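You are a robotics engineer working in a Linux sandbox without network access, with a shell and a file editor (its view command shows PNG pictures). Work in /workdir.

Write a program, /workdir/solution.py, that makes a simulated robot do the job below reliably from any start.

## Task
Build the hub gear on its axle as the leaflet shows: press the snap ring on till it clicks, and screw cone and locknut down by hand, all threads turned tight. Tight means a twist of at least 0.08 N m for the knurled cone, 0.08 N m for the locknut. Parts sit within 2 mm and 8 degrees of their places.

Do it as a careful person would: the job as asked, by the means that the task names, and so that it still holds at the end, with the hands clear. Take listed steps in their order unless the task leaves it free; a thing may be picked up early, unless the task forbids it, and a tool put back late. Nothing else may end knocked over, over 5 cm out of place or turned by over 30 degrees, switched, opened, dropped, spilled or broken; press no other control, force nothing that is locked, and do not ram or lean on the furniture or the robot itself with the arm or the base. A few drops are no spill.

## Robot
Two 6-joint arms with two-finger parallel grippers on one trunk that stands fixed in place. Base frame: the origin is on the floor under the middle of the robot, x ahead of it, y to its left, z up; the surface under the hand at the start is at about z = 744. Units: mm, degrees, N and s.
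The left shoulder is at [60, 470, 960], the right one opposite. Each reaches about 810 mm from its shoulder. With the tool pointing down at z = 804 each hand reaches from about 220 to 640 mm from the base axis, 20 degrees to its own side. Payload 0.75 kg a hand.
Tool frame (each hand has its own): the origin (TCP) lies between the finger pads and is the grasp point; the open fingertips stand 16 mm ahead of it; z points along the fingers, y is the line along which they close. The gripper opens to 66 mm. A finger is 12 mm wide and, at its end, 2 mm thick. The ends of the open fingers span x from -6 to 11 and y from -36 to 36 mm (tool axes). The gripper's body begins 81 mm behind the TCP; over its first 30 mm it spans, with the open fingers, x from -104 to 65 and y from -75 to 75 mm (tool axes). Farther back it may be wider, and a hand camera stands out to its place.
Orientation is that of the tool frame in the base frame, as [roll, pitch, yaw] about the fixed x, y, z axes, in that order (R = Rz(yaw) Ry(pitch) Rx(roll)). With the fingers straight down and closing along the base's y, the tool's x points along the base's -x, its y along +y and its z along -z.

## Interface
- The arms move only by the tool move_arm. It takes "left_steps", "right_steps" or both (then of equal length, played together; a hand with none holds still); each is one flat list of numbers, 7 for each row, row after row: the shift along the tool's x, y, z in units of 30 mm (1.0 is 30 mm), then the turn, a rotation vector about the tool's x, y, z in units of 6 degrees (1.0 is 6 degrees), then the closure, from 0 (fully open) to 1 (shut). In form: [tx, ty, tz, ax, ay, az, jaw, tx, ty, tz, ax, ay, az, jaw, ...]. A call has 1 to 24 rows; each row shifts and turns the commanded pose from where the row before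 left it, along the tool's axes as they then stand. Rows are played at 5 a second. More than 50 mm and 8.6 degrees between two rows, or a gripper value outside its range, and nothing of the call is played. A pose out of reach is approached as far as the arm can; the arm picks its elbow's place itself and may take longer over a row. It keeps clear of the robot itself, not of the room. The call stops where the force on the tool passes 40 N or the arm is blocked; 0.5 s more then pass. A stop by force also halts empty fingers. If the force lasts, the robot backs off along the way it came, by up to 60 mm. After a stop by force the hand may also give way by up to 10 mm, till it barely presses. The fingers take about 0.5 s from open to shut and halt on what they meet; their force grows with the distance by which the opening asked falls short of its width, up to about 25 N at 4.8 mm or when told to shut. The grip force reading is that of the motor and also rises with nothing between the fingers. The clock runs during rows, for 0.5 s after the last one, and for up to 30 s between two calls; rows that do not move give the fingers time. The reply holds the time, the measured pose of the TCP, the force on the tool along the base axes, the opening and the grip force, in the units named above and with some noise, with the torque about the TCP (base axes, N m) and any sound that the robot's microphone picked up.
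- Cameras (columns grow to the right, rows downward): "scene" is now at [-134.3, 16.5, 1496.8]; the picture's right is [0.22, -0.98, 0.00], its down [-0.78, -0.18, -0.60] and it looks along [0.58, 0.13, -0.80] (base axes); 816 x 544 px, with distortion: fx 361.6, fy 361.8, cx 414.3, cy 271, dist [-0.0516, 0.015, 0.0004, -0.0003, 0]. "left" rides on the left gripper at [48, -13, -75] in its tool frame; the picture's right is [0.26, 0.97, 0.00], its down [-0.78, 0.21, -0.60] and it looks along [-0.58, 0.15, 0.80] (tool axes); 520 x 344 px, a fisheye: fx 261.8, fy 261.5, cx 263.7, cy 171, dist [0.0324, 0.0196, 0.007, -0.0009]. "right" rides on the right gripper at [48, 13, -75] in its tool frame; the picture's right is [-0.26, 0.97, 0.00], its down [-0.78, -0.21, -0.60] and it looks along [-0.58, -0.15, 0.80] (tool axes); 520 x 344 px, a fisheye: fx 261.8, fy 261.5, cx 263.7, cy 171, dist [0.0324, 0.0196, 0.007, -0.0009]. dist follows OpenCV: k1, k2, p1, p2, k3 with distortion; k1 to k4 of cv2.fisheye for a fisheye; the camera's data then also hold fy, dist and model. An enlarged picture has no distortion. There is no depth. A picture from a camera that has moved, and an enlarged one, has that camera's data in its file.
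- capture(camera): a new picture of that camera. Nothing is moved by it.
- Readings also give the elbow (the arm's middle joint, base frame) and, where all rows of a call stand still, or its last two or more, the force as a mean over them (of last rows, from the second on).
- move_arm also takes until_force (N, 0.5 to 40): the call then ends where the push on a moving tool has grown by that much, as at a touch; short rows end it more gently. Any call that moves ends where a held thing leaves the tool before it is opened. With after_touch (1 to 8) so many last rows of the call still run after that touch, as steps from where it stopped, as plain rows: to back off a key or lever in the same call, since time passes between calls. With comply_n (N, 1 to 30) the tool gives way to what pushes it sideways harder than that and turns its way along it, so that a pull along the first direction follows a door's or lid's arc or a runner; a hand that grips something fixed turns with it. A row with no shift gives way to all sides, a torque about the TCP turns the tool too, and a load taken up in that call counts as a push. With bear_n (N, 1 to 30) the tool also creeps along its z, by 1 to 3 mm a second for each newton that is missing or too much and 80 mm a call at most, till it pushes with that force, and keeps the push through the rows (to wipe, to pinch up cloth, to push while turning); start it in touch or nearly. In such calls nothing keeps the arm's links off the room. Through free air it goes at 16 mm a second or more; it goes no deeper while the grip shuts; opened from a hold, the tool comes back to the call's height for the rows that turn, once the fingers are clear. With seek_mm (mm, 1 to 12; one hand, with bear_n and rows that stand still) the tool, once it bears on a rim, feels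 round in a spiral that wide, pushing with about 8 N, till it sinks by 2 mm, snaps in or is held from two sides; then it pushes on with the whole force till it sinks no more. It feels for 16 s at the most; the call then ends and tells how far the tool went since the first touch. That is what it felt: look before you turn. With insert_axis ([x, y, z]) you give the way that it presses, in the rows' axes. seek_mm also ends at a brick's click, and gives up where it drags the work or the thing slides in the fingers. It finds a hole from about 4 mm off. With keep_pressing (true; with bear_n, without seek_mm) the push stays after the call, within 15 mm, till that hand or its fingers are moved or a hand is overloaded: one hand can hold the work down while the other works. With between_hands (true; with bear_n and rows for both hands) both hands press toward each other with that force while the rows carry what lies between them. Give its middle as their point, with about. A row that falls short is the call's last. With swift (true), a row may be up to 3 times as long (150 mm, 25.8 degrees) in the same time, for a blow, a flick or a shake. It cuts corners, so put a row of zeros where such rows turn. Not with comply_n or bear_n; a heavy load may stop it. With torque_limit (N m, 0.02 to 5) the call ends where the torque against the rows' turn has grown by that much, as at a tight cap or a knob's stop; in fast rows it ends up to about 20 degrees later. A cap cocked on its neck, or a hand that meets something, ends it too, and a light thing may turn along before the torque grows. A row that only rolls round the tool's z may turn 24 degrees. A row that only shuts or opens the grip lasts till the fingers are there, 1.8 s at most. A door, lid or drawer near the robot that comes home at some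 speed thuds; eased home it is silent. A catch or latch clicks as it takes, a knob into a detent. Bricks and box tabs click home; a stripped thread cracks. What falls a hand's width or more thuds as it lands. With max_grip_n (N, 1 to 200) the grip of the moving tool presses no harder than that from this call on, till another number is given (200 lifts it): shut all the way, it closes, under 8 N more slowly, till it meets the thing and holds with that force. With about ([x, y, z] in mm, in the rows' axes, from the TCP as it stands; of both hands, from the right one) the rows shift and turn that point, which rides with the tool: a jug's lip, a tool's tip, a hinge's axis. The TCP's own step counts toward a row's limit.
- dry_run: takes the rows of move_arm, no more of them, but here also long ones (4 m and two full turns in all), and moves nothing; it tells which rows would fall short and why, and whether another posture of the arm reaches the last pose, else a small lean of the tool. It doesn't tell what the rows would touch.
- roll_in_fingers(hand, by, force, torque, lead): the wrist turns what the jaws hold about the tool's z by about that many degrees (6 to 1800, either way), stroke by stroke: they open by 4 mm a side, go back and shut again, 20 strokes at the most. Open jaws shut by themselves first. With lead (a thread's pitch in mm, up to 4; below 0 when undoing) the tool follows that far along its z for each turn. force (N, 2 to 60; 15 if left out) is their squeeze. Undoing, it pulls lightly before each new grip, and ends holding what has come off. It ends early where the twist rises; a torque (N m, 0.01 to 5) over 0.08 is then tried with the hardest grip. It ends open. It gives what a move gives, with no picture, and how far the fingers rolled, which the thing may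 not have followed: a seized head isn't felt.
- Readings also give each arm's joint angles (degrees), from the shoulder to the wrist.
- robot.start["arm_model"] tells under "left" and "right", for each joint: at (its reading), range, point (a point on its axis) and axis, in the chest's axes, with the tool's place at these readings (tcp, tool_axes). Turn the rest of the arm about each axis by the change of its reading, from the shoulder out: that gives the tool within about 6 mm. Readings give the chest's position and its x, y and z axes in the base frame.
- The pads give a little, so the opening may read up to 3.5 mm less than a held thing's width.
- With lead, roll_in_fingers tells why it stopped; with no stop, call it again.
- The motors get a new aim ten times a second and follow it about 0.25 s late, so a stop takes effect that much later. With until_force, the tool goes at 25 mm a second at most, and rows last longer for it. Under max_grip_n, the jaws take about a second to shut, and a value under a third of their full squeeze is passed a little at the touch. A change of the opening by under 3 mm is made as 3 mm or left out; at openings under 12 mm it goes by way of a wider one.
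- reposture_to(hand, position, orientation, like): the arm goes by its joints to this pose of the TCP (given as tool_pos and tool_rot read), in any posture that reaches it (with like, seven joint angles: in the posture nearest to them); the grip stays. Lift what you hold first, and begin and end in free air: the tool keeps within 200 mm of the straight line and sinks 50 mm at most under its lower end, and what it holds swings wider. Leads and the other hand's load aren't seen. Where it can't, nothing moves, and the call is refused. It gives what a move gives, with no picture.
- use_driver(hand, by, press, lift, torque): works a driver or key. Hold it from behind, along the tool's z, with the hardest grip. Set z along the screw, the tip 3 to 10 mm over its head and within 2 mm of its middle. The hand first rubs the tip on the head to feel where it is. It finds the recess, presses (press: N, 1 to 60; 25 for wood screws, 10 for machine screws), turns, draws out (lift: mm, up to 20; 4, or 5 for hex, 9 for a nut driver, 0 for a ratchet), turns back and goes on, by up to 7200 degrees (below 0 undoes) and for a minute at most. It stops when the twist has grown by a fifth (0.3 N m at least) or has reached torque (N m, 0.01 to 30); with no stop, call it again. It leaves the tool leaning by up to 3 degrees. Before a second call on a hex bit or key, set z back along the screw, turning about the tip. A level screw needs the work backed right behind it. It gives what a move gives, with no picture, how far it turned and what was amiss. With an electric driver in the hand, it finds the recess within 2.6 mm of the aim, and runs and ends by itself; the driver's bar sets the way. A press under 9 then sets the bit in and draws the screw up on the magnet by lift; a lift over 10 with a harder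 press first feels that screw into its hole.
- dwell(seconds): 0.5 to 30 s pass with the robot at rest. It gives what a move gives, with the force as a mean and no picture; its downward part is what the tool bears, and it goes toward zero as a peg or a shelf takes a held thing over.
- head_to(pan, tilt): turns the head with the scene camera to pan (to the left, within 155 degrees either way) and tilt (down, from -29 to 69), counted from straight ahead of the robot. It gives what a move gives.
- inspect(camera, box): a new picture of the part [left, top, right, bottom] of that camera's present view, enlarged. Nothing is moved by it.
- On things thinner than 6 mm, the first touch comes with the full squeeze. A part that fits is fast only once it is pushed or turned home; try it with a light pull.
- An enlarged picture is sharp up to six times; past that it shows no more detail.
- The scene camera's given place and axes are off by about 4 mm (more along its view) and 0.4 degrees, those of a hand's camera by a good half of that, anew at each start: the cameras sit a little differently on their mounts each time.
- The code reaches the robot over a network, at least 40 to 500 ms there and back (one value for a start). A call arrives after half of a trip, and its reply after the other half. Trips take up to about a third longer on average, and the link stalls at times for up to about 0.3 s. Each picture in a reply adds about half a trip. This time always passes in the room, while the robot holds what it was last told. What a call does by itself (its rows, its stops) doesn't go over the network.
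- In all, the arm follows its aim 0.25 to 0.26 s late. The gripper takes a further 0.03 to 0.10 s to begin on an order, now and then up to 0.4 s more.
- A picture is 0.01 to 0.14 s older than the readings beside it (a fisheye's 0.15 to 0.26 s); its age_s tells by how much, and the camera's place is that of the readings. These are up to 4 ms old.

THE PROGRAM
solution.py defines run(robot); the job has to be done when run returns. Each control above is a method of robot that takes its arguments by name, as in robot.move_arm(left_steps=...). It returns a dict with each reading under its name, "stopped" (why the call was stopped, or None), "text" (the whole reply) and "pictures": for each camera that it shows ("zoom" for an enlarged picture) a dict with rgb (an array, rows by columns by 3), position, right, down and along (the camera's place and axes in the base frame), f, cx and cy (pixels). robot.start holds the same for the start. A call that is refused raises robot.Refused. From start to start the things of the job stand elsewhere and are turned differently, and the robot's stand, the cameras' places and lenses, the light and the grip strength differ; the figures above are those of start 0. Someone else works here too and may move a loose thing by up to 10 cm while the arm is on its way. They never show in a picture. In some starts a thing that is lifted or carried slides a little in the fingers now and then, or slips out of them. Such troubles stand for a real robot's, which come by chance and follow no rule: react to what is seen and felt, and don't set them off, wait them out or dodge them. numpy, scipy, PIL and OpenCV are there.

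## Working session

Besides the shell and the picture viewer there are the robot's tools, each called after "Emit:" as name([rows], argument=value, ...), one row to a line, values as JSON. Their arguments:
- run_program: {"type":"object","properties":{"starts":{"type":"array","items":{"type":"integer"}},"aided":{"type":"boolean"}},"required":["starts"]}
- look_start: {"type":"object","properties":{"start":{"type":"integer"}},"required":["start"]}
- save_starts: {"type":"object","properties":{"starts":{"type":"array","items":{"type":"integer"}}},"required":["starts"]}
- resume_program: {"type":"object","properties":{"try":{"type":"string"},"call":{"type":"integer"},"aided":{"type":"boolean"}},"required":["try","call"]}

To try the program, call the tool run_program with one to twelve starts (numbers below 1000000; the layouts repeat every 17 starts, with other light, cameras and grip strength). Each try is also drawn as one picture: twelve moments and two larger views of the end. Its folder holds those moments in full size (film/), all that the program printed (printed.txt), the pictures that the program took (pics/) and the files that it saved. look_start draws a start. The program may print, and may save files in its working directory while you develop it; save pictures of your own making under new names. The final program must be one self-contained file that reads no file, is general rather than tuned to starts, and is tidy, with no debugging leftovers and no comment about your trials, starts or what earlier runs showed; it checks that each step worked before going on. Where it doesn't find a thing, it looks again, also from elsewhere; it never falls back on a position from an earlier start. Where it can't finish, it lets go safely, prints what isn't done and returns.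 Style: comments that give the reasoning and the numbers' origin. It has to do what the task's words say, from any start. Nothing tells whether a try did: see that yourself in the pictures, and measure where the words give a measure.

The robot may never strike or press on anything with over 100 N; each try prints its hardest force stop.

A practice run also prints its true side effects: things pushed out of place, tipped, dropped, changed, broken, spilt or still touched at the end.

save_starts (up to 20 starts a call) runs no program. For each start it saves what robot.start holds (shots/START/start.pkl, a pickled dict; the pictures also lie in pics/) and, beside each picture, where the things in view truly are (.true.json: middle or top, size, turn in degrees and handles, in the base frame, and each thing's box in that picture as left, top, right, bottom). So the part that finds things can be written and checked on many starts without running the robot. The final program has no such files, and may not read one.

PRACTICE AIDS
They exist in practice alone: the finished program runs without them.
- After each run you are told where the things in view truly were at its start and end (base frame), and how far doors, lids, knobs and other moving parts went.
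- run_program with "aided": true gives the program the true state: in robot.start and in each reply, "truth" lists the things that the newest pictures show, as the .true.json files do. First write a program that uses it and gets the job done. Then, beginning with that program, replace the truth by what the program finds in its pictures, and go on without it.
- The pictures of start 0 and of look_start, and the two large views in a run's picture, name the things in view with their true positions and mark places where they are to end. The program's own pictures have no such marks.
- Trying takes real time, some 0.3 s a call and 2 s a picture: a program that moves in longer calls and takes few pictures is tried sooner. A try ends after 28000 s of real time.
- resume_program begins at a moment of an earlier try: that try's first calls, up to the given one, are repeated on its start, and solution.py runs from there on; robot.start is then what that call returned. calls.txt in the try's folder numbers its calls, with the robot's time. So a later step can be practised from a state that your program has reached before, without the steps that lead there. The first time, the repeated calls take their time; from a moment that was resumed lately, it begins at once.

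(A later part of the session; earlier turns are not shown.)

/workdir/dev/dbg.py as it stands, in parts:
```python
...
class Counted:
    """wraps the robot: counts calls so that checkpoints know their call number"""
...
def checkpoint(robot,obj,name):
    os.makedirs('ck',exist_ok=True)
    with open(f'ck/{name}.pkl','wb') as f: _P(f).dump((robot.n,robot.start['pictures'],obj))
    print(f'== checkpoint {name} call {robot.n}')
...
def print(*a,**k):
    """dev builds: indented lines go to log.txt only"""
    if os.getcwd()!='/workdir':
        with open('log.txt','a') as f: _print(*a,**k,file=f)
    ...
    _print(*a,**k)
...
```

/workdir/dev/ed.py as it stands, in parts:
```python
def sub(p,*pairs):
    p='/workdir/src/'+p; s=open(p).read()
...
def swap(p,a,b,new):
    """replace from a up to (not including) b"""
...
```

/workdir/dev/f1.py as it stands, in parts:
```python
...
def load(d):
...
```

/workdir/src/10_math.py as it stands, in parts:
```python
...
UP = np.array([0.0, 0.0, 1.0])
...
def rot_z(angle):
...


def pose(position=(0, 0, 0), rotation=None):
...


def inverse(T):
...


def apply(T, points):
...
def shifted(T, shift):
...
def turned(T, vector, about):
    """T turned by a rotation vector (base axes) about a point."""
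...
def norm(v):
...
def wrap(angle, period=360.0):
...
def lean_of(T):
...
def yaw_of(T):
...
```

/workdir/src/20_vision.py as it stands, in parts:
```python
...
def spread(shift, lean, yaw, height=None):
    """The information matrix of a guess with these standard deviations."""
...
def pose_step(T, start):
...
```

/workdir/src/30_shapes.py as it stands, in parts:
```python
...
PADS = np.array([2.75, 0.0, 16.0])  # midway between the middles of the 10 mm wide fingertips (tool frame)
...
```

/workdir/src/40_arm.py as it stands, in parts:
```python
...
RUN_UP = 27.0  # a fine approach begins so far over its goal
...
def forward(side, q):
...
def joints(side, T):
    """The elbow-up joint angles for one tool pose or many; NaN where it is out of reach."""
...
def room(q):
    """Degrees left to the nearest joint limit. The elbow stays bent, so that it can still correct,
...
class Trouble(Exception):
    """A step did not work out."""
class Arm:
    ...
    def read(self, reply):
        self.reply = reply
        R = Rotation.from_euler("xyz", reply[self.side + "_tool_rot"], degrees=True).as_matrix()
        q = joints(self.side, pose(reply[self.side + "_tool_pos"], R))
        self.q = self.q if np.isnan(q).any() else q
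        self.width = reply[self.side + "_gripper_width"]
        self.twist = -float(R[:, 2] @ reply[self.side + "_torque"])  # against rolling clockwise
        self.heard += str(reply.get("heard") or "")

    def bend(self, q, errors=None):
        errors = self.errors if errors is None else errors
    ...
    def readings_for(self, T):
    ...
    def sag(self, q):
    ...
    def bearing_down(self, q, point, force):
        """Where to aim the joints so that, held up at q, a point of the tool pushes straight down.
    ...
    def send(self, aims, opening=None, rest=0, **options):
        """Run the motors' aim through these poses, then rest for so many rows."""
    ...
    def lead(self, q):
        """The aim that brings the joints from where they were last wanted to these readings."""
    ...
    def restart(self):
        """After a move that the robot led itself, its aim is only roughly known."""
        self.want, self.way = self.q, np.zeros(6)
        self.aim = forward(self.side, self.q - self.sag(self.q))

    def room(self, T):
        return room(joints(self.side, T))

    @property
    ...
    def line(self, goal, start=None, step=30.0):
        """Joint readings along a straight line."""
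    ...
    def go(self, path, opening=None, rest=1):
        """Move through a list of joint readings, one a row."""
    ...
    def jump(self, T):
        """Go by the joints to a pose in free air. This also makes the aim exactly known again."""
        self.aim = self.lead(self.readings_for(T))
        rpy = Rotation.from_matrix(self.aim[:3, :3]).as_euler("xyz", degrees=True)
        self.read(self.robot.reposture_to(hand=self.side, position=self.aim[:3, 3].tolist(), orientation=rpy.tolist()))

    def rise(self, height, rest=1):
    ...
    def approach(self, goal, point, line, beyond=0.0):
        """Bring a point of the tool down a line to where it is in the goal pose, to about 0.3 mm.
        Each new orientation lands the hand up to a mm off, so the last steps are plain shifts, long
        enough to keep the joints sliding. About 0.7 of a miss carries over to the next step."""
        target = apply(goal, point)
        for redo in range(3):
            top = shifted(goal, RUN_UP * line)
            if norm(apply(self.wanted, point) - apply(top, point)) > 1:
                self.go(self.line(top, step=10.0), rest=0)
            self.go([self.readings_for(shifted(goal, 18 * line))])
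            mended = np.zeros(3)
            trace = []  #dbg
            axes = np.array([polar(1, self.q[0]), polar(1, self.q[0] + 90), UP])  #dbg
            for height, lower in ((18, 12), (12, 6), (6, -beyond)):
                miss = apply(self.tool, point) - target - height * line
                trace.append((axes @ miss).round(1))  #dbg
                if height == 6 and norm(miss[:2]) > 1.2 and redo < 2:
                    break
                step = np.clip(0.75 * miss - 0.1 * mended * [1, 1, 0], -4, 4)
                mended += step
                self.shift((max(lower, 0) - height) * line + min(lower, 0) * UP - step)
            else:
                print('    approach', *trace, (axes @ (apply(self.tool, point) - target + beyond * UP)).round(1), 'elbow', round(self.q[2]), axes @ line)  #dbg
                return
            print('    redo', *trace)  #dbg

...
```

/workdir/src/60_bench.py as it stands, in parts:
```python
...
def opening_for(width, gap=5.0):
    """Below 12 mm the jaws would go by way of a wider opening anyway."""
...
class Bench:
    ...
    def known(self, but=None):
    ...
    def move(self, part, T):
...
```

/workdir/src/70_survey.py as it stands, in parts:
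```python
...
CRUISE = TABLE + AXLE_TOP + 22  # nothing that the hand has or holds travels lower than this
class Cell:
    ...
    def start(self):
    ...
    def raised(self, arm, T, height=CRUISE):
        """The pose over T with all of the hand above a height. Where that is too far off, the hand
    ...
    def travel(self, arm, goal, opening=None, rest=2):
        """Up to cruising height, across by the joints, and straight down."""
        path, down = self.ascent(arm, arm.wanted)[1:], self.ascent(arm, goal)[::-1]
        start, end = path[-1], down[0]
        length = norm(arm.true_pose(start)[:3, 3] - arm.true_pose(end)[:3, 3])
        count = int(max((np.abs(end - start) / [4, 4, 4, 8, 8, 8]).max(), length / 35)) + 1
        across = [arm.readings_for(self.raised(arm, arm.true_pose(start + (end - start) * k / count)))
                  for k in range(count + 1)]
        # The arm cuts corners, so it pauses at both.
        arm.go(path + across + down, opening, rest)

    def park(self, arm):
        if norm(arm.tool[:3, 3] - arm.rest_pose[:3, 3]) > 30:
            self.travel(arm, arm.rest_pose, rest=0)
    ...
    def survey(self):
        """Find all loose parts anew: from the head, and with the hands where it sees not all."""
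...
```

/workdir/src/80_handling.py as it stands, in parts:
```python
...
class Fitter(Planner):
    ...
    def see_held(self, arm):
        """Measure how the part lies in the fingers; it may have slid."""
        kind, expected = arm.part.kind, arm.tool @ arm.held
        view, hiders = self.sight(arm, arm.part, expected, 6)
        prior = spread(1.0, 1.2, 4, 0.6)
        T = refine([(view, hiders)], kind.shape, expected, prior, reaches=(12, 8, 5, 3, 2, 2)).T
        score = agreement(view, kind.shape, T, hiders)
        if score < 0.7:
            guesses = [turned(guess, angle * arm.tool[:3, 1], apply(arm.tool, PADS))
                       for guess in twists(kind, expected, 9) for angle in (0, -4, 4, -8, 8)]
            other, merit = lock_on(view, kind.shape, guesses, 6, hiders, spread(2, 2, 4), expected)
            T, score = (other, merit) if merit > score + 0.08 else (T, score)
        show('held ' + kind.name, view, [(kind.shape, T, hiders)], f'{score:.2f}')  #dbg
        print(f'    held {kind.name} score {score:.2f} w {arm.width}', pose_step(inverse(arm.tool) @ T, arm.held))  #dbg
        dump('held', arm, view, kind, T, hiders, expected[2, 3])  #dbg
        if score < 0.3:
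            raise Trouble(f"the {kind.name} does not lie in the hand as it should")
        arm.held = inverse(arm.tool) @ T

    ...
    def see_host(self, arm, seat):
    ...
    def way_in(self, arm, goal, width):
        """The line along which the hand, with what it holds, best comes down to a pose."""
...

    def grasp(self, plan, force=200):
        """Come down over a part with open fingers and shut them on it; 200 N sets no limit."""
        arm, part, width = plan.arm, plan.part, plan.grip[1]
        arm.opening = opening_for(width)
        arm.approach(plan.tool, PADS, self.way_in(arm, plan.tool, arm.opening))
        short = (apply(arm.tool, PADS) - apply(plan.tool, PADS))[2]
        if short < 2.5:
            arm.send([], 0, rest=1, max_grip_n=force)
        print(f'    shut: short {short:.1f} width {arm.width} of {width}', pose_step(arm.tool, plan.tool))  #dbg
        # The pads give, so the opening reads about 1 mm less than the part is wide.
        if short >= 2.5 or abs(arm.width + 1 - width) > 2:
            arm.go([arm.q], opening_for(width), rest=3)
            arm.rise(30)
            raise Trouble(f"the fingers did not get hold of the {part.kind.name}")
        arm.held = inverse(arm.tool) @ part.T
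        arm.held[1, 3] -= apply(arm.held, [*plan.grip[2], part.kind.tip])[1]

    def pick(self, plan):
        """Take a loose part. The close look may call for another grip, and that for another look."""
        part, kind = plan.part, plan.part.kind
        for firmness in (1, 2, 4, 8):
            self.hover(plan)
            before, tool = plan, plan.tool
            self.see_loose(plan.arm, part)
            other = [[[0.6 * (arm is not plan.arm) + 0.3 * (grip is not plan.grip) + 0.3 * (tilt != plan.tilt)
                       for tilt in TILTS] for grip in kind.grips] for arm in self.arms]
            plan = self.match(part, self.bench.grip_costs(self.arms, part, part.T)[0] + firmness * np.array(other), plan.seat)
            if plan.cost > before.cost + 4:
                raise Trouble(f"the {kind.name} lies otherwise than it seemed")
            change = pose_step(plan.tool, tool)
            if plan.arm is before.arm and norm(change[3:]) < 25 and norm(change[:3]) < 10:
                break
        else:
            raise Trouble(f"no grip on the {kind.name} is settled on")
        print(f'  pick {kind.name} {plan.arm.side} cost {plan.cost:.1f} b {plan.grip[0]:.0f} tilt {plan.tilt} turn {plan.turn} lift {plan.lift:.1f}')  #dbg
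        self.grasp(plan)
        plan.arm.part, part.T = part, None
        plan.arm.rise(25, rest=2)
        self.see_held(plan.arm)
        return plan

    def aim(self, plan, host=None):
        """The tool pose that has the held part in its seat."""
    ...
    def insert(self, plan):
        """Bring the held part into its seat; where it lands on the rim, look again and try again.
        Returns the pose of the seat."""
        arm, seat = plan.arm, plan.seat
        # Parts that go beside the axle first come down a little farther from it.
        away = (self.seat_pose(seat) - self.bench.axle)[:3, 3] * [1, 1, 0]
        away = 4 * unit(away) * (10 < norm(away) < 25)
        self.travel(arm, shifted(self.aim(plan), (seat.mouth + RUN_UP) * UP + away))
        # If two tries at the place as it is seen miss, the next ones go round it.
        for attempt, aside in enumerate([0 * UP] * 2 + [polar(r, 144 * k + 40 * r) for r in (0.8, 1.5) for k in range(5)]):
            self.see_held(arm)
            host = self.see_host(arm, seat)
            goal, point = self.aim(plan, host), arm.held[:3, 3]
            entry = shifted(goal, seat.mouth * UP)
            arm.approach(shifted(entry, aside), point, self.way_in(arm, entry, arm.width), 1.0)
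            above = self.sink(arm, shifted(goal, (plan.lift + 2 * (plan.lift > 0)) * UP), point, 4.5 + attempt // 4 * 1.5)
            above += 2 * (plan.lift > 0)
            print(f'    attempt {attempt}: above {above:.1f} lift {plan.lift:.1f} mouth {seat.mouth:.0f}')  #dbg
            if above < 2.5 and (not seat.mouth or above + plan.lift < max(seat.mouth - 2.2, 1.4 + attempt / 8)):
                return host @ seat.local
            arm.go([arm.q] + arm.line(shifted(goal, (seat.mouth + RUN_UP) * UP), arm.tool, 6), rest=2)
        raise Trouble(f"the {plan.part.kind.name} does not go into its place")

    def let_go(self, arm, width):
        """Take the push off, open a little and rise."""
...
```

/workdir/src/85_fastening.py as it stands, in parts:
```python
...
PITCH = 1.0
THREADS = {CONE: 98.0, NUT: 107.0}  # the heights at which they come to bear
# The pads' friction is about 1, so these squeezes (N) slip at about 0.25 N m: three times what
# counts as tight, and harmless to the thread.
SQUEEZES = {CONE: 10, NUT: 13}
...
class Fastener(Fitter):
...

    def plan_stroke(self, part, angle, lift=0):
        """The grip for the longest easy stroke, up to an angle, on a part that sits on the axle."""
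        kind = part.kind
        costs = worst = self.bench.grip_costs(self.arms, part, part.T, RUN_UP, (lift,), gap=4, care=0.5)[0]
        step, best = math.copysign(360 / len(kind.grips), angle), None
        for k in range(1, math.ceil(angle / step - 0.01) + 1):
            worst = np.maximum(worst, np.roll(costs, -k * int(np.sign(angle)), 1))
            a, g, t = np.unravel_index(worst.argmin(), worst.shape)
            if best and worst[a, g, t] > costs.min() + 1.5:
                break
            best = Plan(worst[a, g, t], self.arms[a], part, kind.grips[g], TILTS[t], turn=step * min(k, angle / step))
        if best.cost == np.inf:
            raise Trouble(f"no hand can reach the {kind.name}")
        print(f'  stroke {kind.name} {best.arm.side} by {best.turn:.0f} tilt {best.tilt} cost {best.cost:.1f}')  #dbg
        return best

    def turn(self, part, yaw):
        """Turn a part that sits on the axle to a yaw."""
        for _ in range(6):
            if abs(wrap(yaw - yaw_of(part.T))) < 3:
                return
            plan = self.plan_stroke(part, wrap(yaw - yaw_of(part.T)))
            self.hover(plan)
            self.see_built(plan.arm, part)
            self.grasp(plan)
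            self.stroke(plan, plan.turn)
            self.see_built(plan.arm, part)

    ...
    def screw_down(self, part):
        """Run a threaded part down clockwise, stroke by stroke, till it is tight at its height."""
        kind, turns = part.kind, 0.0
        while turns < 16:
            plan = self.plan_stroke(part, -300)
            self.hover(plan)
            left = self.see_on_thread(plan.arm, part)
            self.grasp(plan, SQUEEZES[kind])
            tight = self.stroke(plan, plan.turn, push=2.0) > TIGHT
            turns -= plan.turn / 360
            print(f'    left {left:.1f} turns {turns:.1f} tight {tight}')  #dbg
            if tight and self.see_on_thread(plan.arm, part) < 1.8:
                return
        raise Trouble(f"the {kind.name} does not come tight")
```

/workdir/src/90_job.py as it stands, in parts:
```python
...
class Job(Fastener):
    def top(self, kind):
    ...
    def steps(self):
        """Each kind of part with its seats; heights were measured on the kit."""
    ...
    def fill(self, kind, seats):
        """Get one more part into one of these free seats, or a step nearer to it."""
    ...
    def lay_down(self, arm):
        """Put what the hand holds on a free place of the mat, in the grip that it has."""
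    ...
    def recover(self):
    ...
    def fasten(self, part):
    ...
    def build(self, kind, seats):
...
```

```bash
cd /workdir; cat src/90_job.py dev/dbg.py dev/build.py dev/sumry.py
```

```text
# ---------------------------------------------------------------------------------------------
# The job, in the leaflet's order.
# ---------------------------------------------------------------------------------------------

class Job(Fastener):
    def top(self, kind):
        return [p for p in self.bench.parts if p.kind is kind and p.built][-1]

    def on_axle(self, height, mouth=AXLE_TOP, drop=2.0):
        """A seat around the axle, turned as the leaflet draws it."""
        return [Seat(None, pose([0, 0, height], rot_z(-90)), mouth - height, drop)]

    def on(self, kind, point, mouth, drop, yaws=(0,)):
        """Seats at a point of a built part, repeated at these angles about its axis."""
        return [Seat(self.top(kind), pose(rotation=rot_z(yaw)) @ pose(point), mouth, drop) for yaw in yaws]

    def steps(self):
        """Each kind of part with its seats; heights were measured on the kit."""
        yield CAGE, self.on_axle(29, 53, 4)
        yield CARRIER, self.on_axle(35, SUN_TOP)
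        yield PIN, self.on(CARRIER, [0, PIN_CIRCLE, 3], 7, 3, (0, 120, 240))
        yield PLANET, self.on(CARRIER, [0, PIN_CIRCLE, 10], 13, 4, (0, 120, 240))
        yield GEAR_RING, self.on_axle(45)
        yield PAWL_KIND, self.on(GEAR_RING, [0, POCKET_RADIUS, 17], 5, 1, (0, 180))
        yield CLUTCH, self.on_axle(62)
        yield BALL_RING, self.on(GEAR_RING, [0, 0, 17], 13, 2)
        yield CAGE, self.on(BALL_RING, [0, 0, 16], 5, 3)
        yield DRIVER, self.on_axle(76)
        yield DUST_RING, self.on(DRIVER, [0, 0, 12], 10, 2)
        yield SPROCKET, self.on(DRIVER, [0, 0, 15], 7, 2)
        # The last three come to rest short of their places: on the catch, and on the thread's start.
        yield SNAP_RING, self.on(DRIVER, [0, 0, 19.7], 2.5, 1.5)
        yield CONE, self.on_axle(104)
        yield NUT, self.on_axle(113, drop=0)

    def ease(self, part, seat):
        """The hand can hardly reach over the axle into the carrier's far hole, so the carrier is
        turned by a third, which leaves it standing as before."""
        host, start = seat.host, seat.host.T
        yaws = [-90 + 120 * (round((yaw_of(start) + 90) / 120) + k) for k in (-1, 1)]
        costs = []
        for yaw in yaws:
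            self.bench.move(host, pose(start[:3, 3], rot_z(yaw)))
            costs.append(self.rate_seat(part, seat))
        self.bench.move(host, start)
        self.turn(host, yaws[np.argmin(costs)])
        self.rate_seat(part, seat)

    def fill(self, kind, seats):
        """Get one more part into one of these free seats, or a step nearer to it."""
        parts = [p for p in self.bench.known() if p.kind is kind and not p.built]
        if not parts:
            raise Trouble(f"no {kind.name} is to be seen")
        costs = [self.rate_seat(parts[0], seat) for seat in seats]
        if kind in (PIN, PLANET) and min(costs) > 5:
            self.ease(parts[0], seats[np.argmin(costs)])
        self.put(self.pick(self.choose(parts, seats)))

    def lay_down(self, arm):
        """Put what the hand holds on a free place of the mat, in the grip that it has."""
        part, tool = arm.part, inverse(arm.held)
        grips = [(g, t) for g in range(len(part.kind.grips)) for t in range(len(TILTS))]
        g, t = min(grips, key=lambda gt: norm(pose_step(grip_pose(part.kind, part.kind.grips[gt[0]], TILTS[gt[1]]), tool)[3:]))
        costs = np.full((2, len(part.kind.grips), len(TILTS)), np.inf)
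        costs[self.arms.index(arm), g, t] = 0
        plan = min((self.match(part, costs, seat) for seat in self.stopovers(part, [arm])), key=lambda p: p.cost)
        self.put(plan)

    def recover(self):
        for arm in self.arms:
            if arm.part is not None and arm.width > 2:
                self.lay_down(arm)
            arm.part = None
            self.travel(arm, self.raised(arm, arm.wanted))
            arm.jump(self.raised(arm, arm.wanted, CRUISE + 20))
        self.survey()

    def fasten(self, part):
        if part.kind is SNAP_RING:
            self.press_home(part)
        elif part.kind in THREADS:
            self.screw_down(part)

    def build(self, kind, seats):
        for arm in self.arms:
            arm.heard = ""
        for _ in range(5):
            try:
                while free := [seat for seat in seats if all(p.seat is not seat for p in self.bench.parts)]:
                    self.fill(kind, free)
                    checkpoint(self.robot, self, f'{sum(p.built for p in self.bench.parts):02d}')  #dbg
                return self.fasten(self.top(kind))
            except Trouble as trouble:
                print(f"Trouble: {trouble}. Looking at the bench again.")
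                self.recover()
        raise Trouble(f"the {kind.name} could not be fitted")


def run(robot):
    robot = Counted(robot)  #dbg
    job = Job(robot)
    job.start()
    checkpoint(robot, job, '00')  #dbg
    for kind, seats in job.steps():
        job.build(kind, seats)
import pickle, os, time
np.set_printoptions(suppress=True,linewidth=200,precision=2)
LOG=[]
def overlay(view,items,scale=1,gain=1.0):
    im=np.clip(view.rgb[:,:,::-1]*gain,0,255).astype(np.uint8).copy()
    if scale!=1: im=cv2.resize(im,None,fx=scale,fy=scale,interpolation=cv2.INTER_CUBIC)
    cols=[(0,255,0),(255,0,255),(0,255,255),(0,0,255),(255,255,0)]
    for i,it in enumerate(items):
        shape,T=it[:2]; others=it[2] if len(it)>2 else ()
        p,t,_=view.visible(shape,T,others)
        for u,v in view.project(p):
            if abs(u)<5000 and abs(v)<5000: cv2.circle(im,(int(round(((u+.5)*scale-.5)*16)),int(round(((v+.5)*scale-.5)*16))),12,cols[i%5],-1,cv2.LINE_AA,4)
    return im
def grid(ims,cols,w=None):
    if w: ims=[cv2.resize(i,(w,int(w*i.shape[0]/i.shape[1])),interpolation=cv2.INTER_AREA if w<i.shape[1] else cv2.INTER_CUBIC) for i in ims]
    H=max(i.shape[0] for i in ims); W=max(i.shape[1] for i in ims)
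    ims=[cv2.copyMakeBorder(i,0,H-i.shape[0],0,W-i.shape[1],0) for i in ims]
    while len(ims)%cols: ims.append(ims[0]*0)
    return np.vstack([np.hstack(ims[i:i+cols]) for i in range(0,len(ims),cols)])
def label(im,s,y=14):
    cv2.putText(im,s,(3,y),0,0.45,(0,0,0),3); cv2.putText(im,s,(3,y),0,0.45,(0,255,255),1); return im
_N=[0]
def show(name,view,items=(),text=''):
    if view is None or not os.path.exists('pics') and 'runs' not in os.getcwd(): return
    os.makedirs('dbg',exist_ok=True); _N[0]+=1
    cv2.imwrite('dbg/%03d_%s.jpg'%(_N[0],name.replace(' ','-')),label(overlay(view,items,gain=1.15),text,30),[1,88])
    return _N[0]

class Counted:
    """wraps the robot: counts calls so that checkpoints know their call number"""
    def __init__(s,r,n=0): s._r=r; s.n=n; s.start=r.start; s.Refused=r.Refused
    def __getattr__(s,name):
        f=getattr(s._r,name)
        def g(**k):
            s.n+=1; return f(**k)
        return g
class _P(pickle.Pickler):
    def persistent_id(s,o):
        if isinstance(o,Counted): return ('robot',)
        if isinstance(o,Kind): return ('kind',o.name)
        if isinstance(o,type) and o.__name__ in globals() and globals()[o.__name__] is o and o.__module__==Kind.__module__: return ('class',o.__name__)
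        if isinstance(o,tuple) and len(o)==3 and isinstance(o[2],tuple):
            for k in KINDS:
                for i,g in enumerate(k.grips):
                    if g is o: return ('grip',k.name,i)
def checkpoint(robot,obj,name):
    os.makedirs('ck',exist_ok=True)
    with open(f'ck/{name}.pkl','wb') as f: _P(f).dump((robot.n,robot.start['pictures'],obj))
    print(f'== checkpoint {name} call {robot.n}')
def restore(robot,path):
    class U(pickle.Unpickler):
        def persistent_load(s,p):
            if p[0]=='robot': return robot
            if p[0]=='class': return globals()[p[1]]
            k=[k for k in KINDS if k.name==p[1]][0]
            return k if p[0]=='kind' else k.grips[p[2]]
    n,pics,obj=U(open(path,'rb')).load(); robot.n=n; robot.start=dict(robot.start,pictures=pics); return obj
_print=print
def print(*a,**k):
    """dev builds: indented lines go to log.txt only"""
    if os.getcwd()!='/workdir':
        with open('log.txt','a') as f: _print(*a,**k,file=f)
        if not (a and isinstance(a[0],str) and a[0].startswith(('Trouble','Not','Done','RESULT'))): return
    _print(*a,**k)
def dump(tag,arm,view,kind,T,hiders,truez=None):
    """keeps what is needed to redo a fit offline"""
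    def nm(s):
        if s is AXLE: return 'axle'
        for k in KINDS:
            if k.shape is s: return k.name
        return ('fingers',arm.width+1.3*(arm.part is not None))
    with open('fits.pkl','ab') as f:
        pickle.dump(dict(tag=tag,png=cv2.imencode('.png',view.rgb.astype(np.uint8))[1],side=arm.side,camera=view.camera,f=view.f,centre=view.centre,kind=kind.name,T=T,hiders=[(nm(s),P,g) for s,P,g in hiders],truez=truez,tool=arm.tool,width=arm.width),f)
import glob,sys
final='final' in sys.argv
out=''
for f in sorted(glob.glob('/workdir/src/[0-9]*.py')):
    for l in open(f):
        if final and l.rstrip().endswith('#dbg'): continue
        out+=l
extra=[a for a in sys.argv[1:] if a.endswith('.py')]
if not final: out+='\n\n'+open('/workdir/dev/dbg.py').read()
for e in extra: out+='\n\n'+open(e).read()
open('/workdir/solution.py','w').write(out.rstrip()+'\n')
compile(out,'solution.py','exec'); print(len(out.splitlines()),'lines')
import sys,glob,re
# compact per-part summary of runs
for d in sorted(glob.glob(f'/workdir/runs/{sys.argv[1]}_start*')):
    L=open(d+'/log.txt').read().split('\n'); out=[]; cur=None
    for l in L:
        if m:=re.match(r'  pick (.*) (left|right) cost (\S+) b (\d+) tilt (\S+)',l): cur=[m[1].split()[-1] if 'ring' not in m[1] and 'gear' not in m[1] else m[1].replace(' ',''),m[2][0],0,'']; out.append(cur)
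        elif 'attempt' in l and cur: cur[2]+=1
        elif (m:=re.match(r'    check .* score (\S+) \[\s*\S+\s+\S+\s+(\S+)',l)) and cur: cur[3]=f'({m[1][1:]},{float(m[2]):.1f})'
        elif re.match(r'Trouble|NOT SEATED|  turn|\w*Error|<run_path>|Not done|Done',l): out.append('<'+l.replace('Trouble: ','').replace('. Looking at the bench again.','').replace('; the commanded pose is now the measured one','').strip()[:110]+'>')
    print(d.split('/')[-1],' '.join(o if isinstance(o,str) else f'{o[0]}:{o[1]}{o[2]}'+(o[3] if len(sys.argv)>2 else '') for o in out))
```

```bash
cd /workdir; python3 - <<'E'
import pickle
s=pickle.load(open('shots/0/start.pkl','rb'))
for j in s['arm_model']['right']['joints'] if 'joints' in s['arm_model']['right'] else []: print(j)
print(s['arm_model']['right'].keys())
print([k for k in s])
E
ls runs/035_start29/dbg | sed -n '72,82p;113,123p'; grep -n "pawl" runs/035_start29/log.txt | head -40; cat dev/mont.py
```

```text
dict_keys(['at', 'range', 'point', 'axis', 'slides', 'tcp', 'tool_axes'])
['stopped', 'text', 'time_s', 'left_tool_pos', 'left_tool_rot', 'left_ft_force', 'left_torque', 'left_gripper_width', 'left_finger_force', 'left_joint angles', 'left_elbow', 'right_tool_pos', 'right_tool_rot', 'right_ft_force', 'right_torque', 'right_gripper_width', 'right_finger_force', 'right_joint angles', 'right_elbow', 'chest position', 'chest axes', 'head pan, tilt', 'pictures', 'arm_model']
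072_held-pawl.jpg
073_built-gear-ring.jpg
074_check-pawl.jpg
075_far-pawl.jpg
076_held-pawl.jpg
077_held-pawl.jpg
078_built-gear-ring.jpg
079_check-pawl.jpg
080_far-bronze-clutch.jpg
081_held-bronze-clutch.jpg
082_held-bronze-clutch.jpg
113_held-dust-ring.jpg
114_built-sprocket-driver.jpg
115_check-dust-ring.jpg
116_far-three-lug-sprocket.jpg
117_held-three-lug-sprocket.jpg
118_held-three-lug-sprocket.jpg
119_built-sprocket-driver.jpg
120_check-three-lug-sprocket.jpg
20:   found pawl 1.13 [-67.72 -55.71  -0.04] 104 0
22:   found pawl 1.00 [-63.11 -20.75  -0.03] -56 0
159:  choose pawl direct 2.2 pick 0.7 seat 1.2
160:    loose pawl score 0.73 lean 3 [ 1.22 -0.37 -1.74] [ 413.91 -186.13  744.73]
161:  pick pawl right cost 2.3 b 270 tilt 8 turn 0 lift 0.0
164:    held pawl score 0.68 w 13.6 [-0.37 -0.88  0.32  1.71 -3.81  0.71]
165:    held pawl score 0.78 w 13.6 [ 0.13  0.09 -0.39 -0.99 -0.45 -0.33]
170:    held pawl score 0.78 w 13.6 [ 0.02 -0.09  0.07  1.65  0.49  0.63]
176:    check pawl score 0.83 [-0.76 -0.2   0.51  0.22 -0.79  1.29]
178:  choose pawl direct 3.9 pick 0.8 seat 2.0
179:    loose pawl score 0.82 lean 2 [ 1.12 -0.03 -0.08] [ 418.15 -150.79  746.4 ]
180:  pick pawl right cost 3.9 b 90 tilt 8 turn 0 lift 0.0
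183:    held pawl score 0.63 w 13.6 [-0.83 -0.44  0.75  0.55 -0.39  1.81]
184:    held pawl score 0.72 w 13.6 [-1.92 -0.59  5.01  1.4   5.84  1.16]
189:    check pawl score 0.25 [-0.1  -0.63  0.19  3.15 -0.6   3.39]
190:NOT SEATED pawl
import sys,cv2,numpy as np
# usage: mont.py out cols width files...
out,cols,w=sys.argv[1],int(sys.argv[2]),int(sys.argv[3])
ims=[]
for f in sys.argv[4:]:
    im=cv2.imread(f)
    if im is None: continue
    h=int(round(w*im.shape[0]/im.shape[1])); im=cv2.resize(im,(w,h),interpolation=cv2.INTER_AREA if w<im.shape[1] else cv2.INTER_CUBIC)
    cv2.putText(im,f.split('/')[-1][:-4],(3,14),0,0.45,(0,0,0),3); cv2.putText(im,f.split('/')[-1][:-4],(3,14),0,0.45,(0,255,255),1); ims.append(im)
H=max(i.shape[0] for i in ims)
ims=[cv2.copyMakeBorder(i,0,H-i.shape[0],0,0,0) for i in ims]
while len(ims)%cols: ims.append(ims[0]*0)
cv2.imwrite(out,np.vstack([np.hstack(ims[i:i+cols]) for i in range(0,len(ims),cols)]))
```

```bash
cd /workdir; python3 - <<'E'
import pickle
s=pickle.load(open('shots/0/start.pkl','rb'))
print(s['arm_model']['right']['range'], s['arm_model']['left']['range'],s['arm_model']['left']['at'])
E
sed -n 178,192p runs/035_start29/log.txt; grep -n -A12 "choose three-lug" runs/035_start29/log.txt | head -30; d=runs/035_start29/dbg; python3 dev/mont.py /tmp/m.png 4 380 $d/076* $d/077* $d/078* $d/079* $d/117* $d/118* $d/119* $d/120*
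```

```text
[[-175.0, 175.0], [-104.0, 70.0], [0.0, 0.0], [2.0, 178.0], [-175.0, 175.0], [-105.0, 126.0], [-175.0, 175.0]] [[-175.0, 175.0], [-104.0, 70.0], [0.0, 0.0], [2.0, 178.0], [-175.0, 175.0], [-105.0, 126.0], [-175.0, 175.0]] [33.29, 7.7, 0.0, 80.94, 0.02, 92.64, 33.13]
  choose pawl direct 3.9 pick 0.8 seat 2.0
    loose pawl score 0.82 lean 2 [ 1.12 -0.03 -0.08] [ 418.15 -150.79  746.4 ]
  pick pawl right cost 3.9 b 90 tilt 8 turn 0 lift 0.0
    approach [ 0.3 -0.2  0.8] [0.6 0.1 1.8] [-0.4  0.6 -0.4] [-0.1 -1.1 -0. ] elbow 95 [0.22 0.14 1.  ]
    shut: short -0.0 width 13.6 of 14.85 [ 0.53 -1.49 -0.51 -0.12 -0.45  0.28]
    held pawl score 0.63 w 13.6 [-0.83 -0.44  0.75  0.55 -0.39  1.81]
    held pawl score 0.72 w 13.6 [-1.92 -0.59  5.01  1.4   5.84  1.16]
    built gear ring score 0.72 [   0.6    -1.62   -0.62   -0.09    0.1  -179.36]
    approach [1.1 0.6 1. ] [0.7 1.1 0.6] [ 0.4 -0.3  0.5] [-0.4 -1.  -0. ] elbow 75 [0.02 0.14 1.  ]
    sink 4:0.0 -1:0.9 -2:2.4 [ 1.16 -1.1 ]
    attempt 0: above 0.4 lift 0.0 mouth 5
    check pawl score 0.25 [-0.1  -0.63  0.19  3.15 -0.6   3.39]
NOT SEATED pawl
== checkpoint 11 call 485
  choose bronze clutch direct 2.9 pick 1.1 seat 1.7
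299:  choose three-lug sprocket direct 3.9 pick 1.4 seat 2.2
300-    loose three-lug sprocket score 0.92 lean 0 [ 2.22 -1.46  1.23] [ 587.29 -200.11  757.43]
301-  pick three-lug sprocket right cost 4.1 b 111 tilt 8 turn 120 lift 2.0
302-    approach [ 0.6 -1.2  0.7] [-0.4 -0.   0.8] [-0.9  0.6 -0.6] [-1.9  1.  -3.2] elbow 52 [0.1  0.14 1.  ]
303-    shut: short -3.2 width 55.6 of 57.4 [-0.19  0.72 -3.3   0.16 -0.11  0.07]
304-    held three-lug sprocket score 0.88 w 55.6 [-0.78 -0.23  5.34  0.69  0.21  2.05]
305-    held three-lug sprocket score 0.85 w 55.6 [-0.06 -0.02  0.13  0.03 -0.1  -0.01]
306-    built sprocket driver score 0.69 [   0.45   -0.67   -0.14   -0.27    0.18 -119.12]
307-    approach [ 0.5 -0.3  1.9] [ 0.4  0.5 -0.2] [ 0.3  0.9 -0.5] [-0.2  0.6 -0. ] elbow 71 [-0.01  0.14  1.  ]
308-    sink 2:0.0 -2:0.4 [-0.18 -0.05]
309-    attempt 0: above 0.4 lift 2.0 mouth 7
310-    check three-lug sprocket score 0.85 [-0.49 -0.21  2.03 -0.04 -0.16 -0.4 ]
311-NOT SEATED three-lug sprocket
```

View /tmp/m.png

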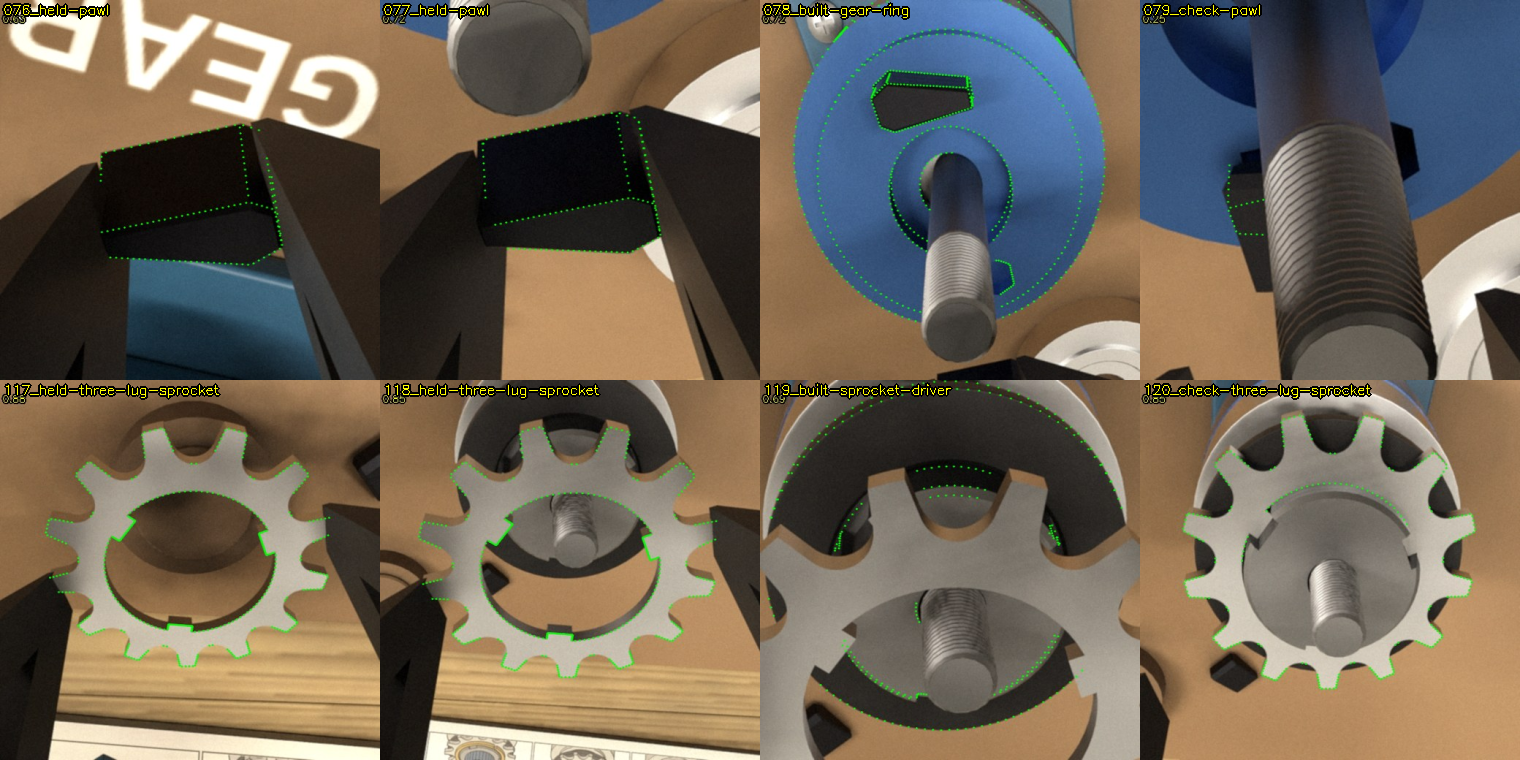

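```bash
cd /workdir; cp -r src src_bak_044; cat > /tmp/e1.py <<'E'
exec(open('/workdir/dev/ed.py').read())
sub('40_arm.py',
('''        return room(joints(self.side, T))
''','''        return room(joints(self.side, T) - self.errors[:6])

    def astray(self):
        """A pose beyond a joint's range changes the robot's aim without a word; it shows as a miss."""
        miss = pose_step(self.tool, self.wanted)
        if norm(miss[:3]) > 4 or norm(miss[3:]) > 2: print('    miss', miss)  #dbg
        return norm(miss[:3]) > 7 or norm(miss[3:]) > 3
'''),
('''        self.heard += str(reply.get("heard") or "")
''','''        self.heard += str(reply.get("heard") or "")
        if reply.get("heard"): print('    heard', reply["heard"])  #dbg
'''),
('''        """After a move that the robot led itself, its aim is only roughly known."""
        self.want, self.way = self.q, np.zeros(6)
        self.aim = forward(self.side, self.q - self.sag(self.q))
''','''        """At the start and after a stop, the robot's aim is the pose that it measures."""
        self.want, self.way, self.aim = self.q, np.zeros(6), forward(self.side, self.q)
'''),
('''        self.read(self.robot.reposture_to(hand=self.side, position=self.aim[:3, 3].tolist(), orientation=rpy.tolist()))
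''','''        self.read(self.robot.reposture_to(hand=self.side, position=self.aim[:3, 3].tolist(), orientation=rpy.tolist(),
                                          like=np.insert(self.want, 2, 0).tolist()))
'''),
('''            self.go([self.readings_for(shifted(goal, 18 * line))])
''','''            self.go([self.readings_for(shifted(goal, 18 * line))])
            if self.astray():
                raise Trouble(f"the {self.side} hand does not get where it should")
'''))
sub('70_survey.py',
('''        arm.go(path + across + down, opening, rest)
''','''        arm.go(path + across + down, opening, rest)
        if arm.astray():
            arm.jump(goal)
'''))
swap('80_handling.py','    def grasp(','    def pick(','''    def grasp(self, plan):
        """Come down over a part with open fingers and shut them on it."""
        arm, part, width = plan.arm, plan.part, plan.grip[1]
        for _ in range(3):
            arm.opening = opening_for(width)
            arm.approach(plan.tool, PADS, self.way_in(arm, plan.tool, arm.opening))
            miss = apply(arm.tool, PADS) - apply(plan.tool, PADS)
            print('    shut: miss', miss)  #dbg
            if norm(miss[:2]) < 2.2 and -3 < miss[2] < 1.8:
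                arm.send([], 0, rest=1)
                break
            arm.go([arm.q] + arm.line(shifted(plan.tool, RUN_UP * UP), arm.tool, 6))
        print(f'    shut: width {arm.width} of {width}')  #dbg
        # The pads give, so the opening reads about 1 mm less than the part is wide.
        if abs(arm.width + 1 - width) > 2:
            arm.go([arm.q], opening_for(width), rest=3)
            arm.rise(30)
            raise Trouble(f"the fingers did not get hold of the {part.kind.name}")
        arm.held = inverse(arm.tool) @ part.T
        arm.held[1, 3] -= apply(arm.held, [*plan.grip[2], part.kind.tip])[1]

''')
sub('80_handling.py',
('''        prior = spread(1.0, 1.2, 4, 0.6)
''','''        if arm.width < 3:
            raise Trouble(f"the {kind.name} has slipped out of the hand")
        prior = spread(1.0, 1.2, 4, 0.6)
'''),
('''            self.see_held(arm)
            host = self.see_host(arm, seat)
''','''            self.see_held(arm)
            if seat.mouth and lean_of(plan.hold @ arm.held) > 14:
                raise Trouble(f"the {plan.part.kind.name} has tipped in the fingers")
            host = self.see_host(arm, seat)
'''),
('''            if above < 2.5 and (not seat.mouth or above + plan.lift < max(seat.mouth - 2.2, 1.4 + attempt / 8)):
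                return host @ seat.local
''','''            allowed = min(2.5, max(seat.mouth - 2.2, 1.4 + attempt / 8) - plan.lift) if seat.mouth else 2.5
            if above < allowed and seat.mouth:
                # A part that has met a rim may have been pushed up through the fingers instead.
                before = arm.held
                self.see_held(arm)
                pushed = (arm.tool @ arm.held - arm.tool @ before)[2, 3]
                above += pushed * (pushed > 1.5)
            if above < allowed:
                return host @ seat.local
'''))
swap('85_fastening.py','# The pads\' friction','    def plan_stroke','''# The twist is read from the wrist's motor, whose friction adds up to 0.1 N m; 0.08 are asked for.
# A seated thread takes 0.007 N m a degree, so steps of 15 degrees end under 0.35 N m.
TIGHT = 0.19


class Fastener(Fitter):
    def stroke(self, plan, angle, push=0.0):
        """Swing the gripped part about its axis and let go. With a push it is on a thread, and goes
        in steps. Tells whether it came tight: the twist has to last over a further small step."""
        arm, start, axis = plan.arm, plan.arm.tool, plan.part.T[:3, 3]
        done, strained = 0.0, 0
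        twists = []  #dbg
        while strained == 1 or not strained and done < abs(angle) - 1:
            step = 4 if strained else min(abs(angle) - done, 15 if push else 360)
            angles = np.sign(angle) * np.linspace(done, done + step, math.ceil(step / 7.6) + 1)[1:]
            path = [arm.readings_for(shifted(turned(start, a * UP, axis), bool(push) * a / 360 * PITCH * UP)) for a in angles]
            arm.send([arm.lead(arm.bearing_down(q, PADS, push)) for q in path], rest=0 if push else 1)
            done, strained = done + step, (strained + 1) * (push and arm.twist > TIGHT)
            twists.append(arm.twist)  #dbg
        print('    twists', *np.round(twists, 2), 'w', arm.width, arm.heard, (apply(arm.tool, PADS) - apply(start, PADS)))  #dbg
        turn = wrap(yaw_of(arm.tool @ arm.held) - yaw_of(plan.part.T))
        self.bench.move(plan.part, plan.part.T @ pose(rotation=rot_z(turn)))
        self.let_go(arm, plan.grip[1])
        return strained == 2

''')
sub('85_fastening.py',
('''            self.grasp(plan, SQUEEZES[kind])
            tight = self.stroke(plan, plan.turn, push=2.0) > TIGHT
''','''            self.grasp(plan)
            tight = self.stroke(plan, plan.turn, push=2.0)
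'''))
swap('90_job.py','    def recover(','    def fasten(','''    def free_hands(self):
        for arm in self.arms:
            arm.send([], rest=2)
            if arm.part is not None and arm.width > 3:
                self.lay_down(arm)
            if arm.part is None and arm.opening == 0:
                self.let_go(arm, arm.width)
            arm.part = None
            self.travel(arm, self.raised(arm, arm.wanted))
            arm.jump(self.raised(arm, arm.wanted, CRUISE + 20))
            self.park(arm)

''')
s=open('/workdir/src/90_job.py').read()
s=s[:s.index('    def build(')]+'''    def build(self, kind, seats):
        for arm in self.arms:
            arm.heard = ""
        for attempt in range(6):
            try:
                if attempt:
                    self.free_hands()
                    self.survey()
                while free := [seat for seat in seats if all(p.seat is not seat for p in self.bench.parts)]:
                    self.fill(kind, free)
                    checkpoint(self.robot, self, f'{sum(p.built for p in self.bench.parts):02d}')  #dbg
                return self.fasten(self.top(kind))
            except (Trouble, self.robot.Refused) as trouble:
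                print(f"Trouble: {trouble}. Looking at the bench again.")
        raise Trouble(f"the {kind.name} could not be fitted")


def run(robot):
    robot = Counted(robot)  #dbg
    job = Job(robot)
    try:
        job.start()
        checkpoint(robot, job, '00')  #dbg
        for kind, seats in job.steps():
            job.build(kind, seats)
        print("Done: the hub is built, the snap ring has clicked, and cone and locknut are tight.")
    except (Trouble, robot.Refused) as trouble:
        print(f"Not done: {trouble}, so this and all later steps of the leaflet are left.")
    except Exception:  #dbg
        import traceback; print('Not done: crash'); print(traceback.format_exc()); return  #dbg
    try:
        job.free_hands()
    except (Trouble, robot.Refused) as trouble:
        print(f"Not done: the hands are not back at rest, since {trouble}.")
'''
open('/workdir/src/90_job.py','w').write(s)
E
cat dev/ed.py; python3 /tmp/e1.py && python3 dev/build.py
```

```text
def sub(p,*pairs):
    p='/workdir/src/'+p; s=open(p).read()
    for a,b in pairs:
        assert s.count(a)==1,(p,a,s.count(a))
        s=s.replace(a,b)
    open(p,'w').write(s)
def swap(p,a,b,new):
    """replace from a up to (not including) b"""
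    p='/workdir/src/'+p; s=open(p).read(); i=s.index(a); j=s.index(b,i+1) if b else len(s)
    open(p,'w').write(s[:i]+new+s[j:])
2088 lines
```

```bash
cd /workdir; cat > /tmp/e2.py <<'E'
exec(open('/workdir/dev/ed.py').read())
sub('40_arm.py',('like=np.insert(self.want, 2, 0).tolist()','like=list(self.reply[self.side + "_joint angles"])'))
E
python3 /tmp/e2.py && python3 dev/build.py
```

```text
2088 lines
```

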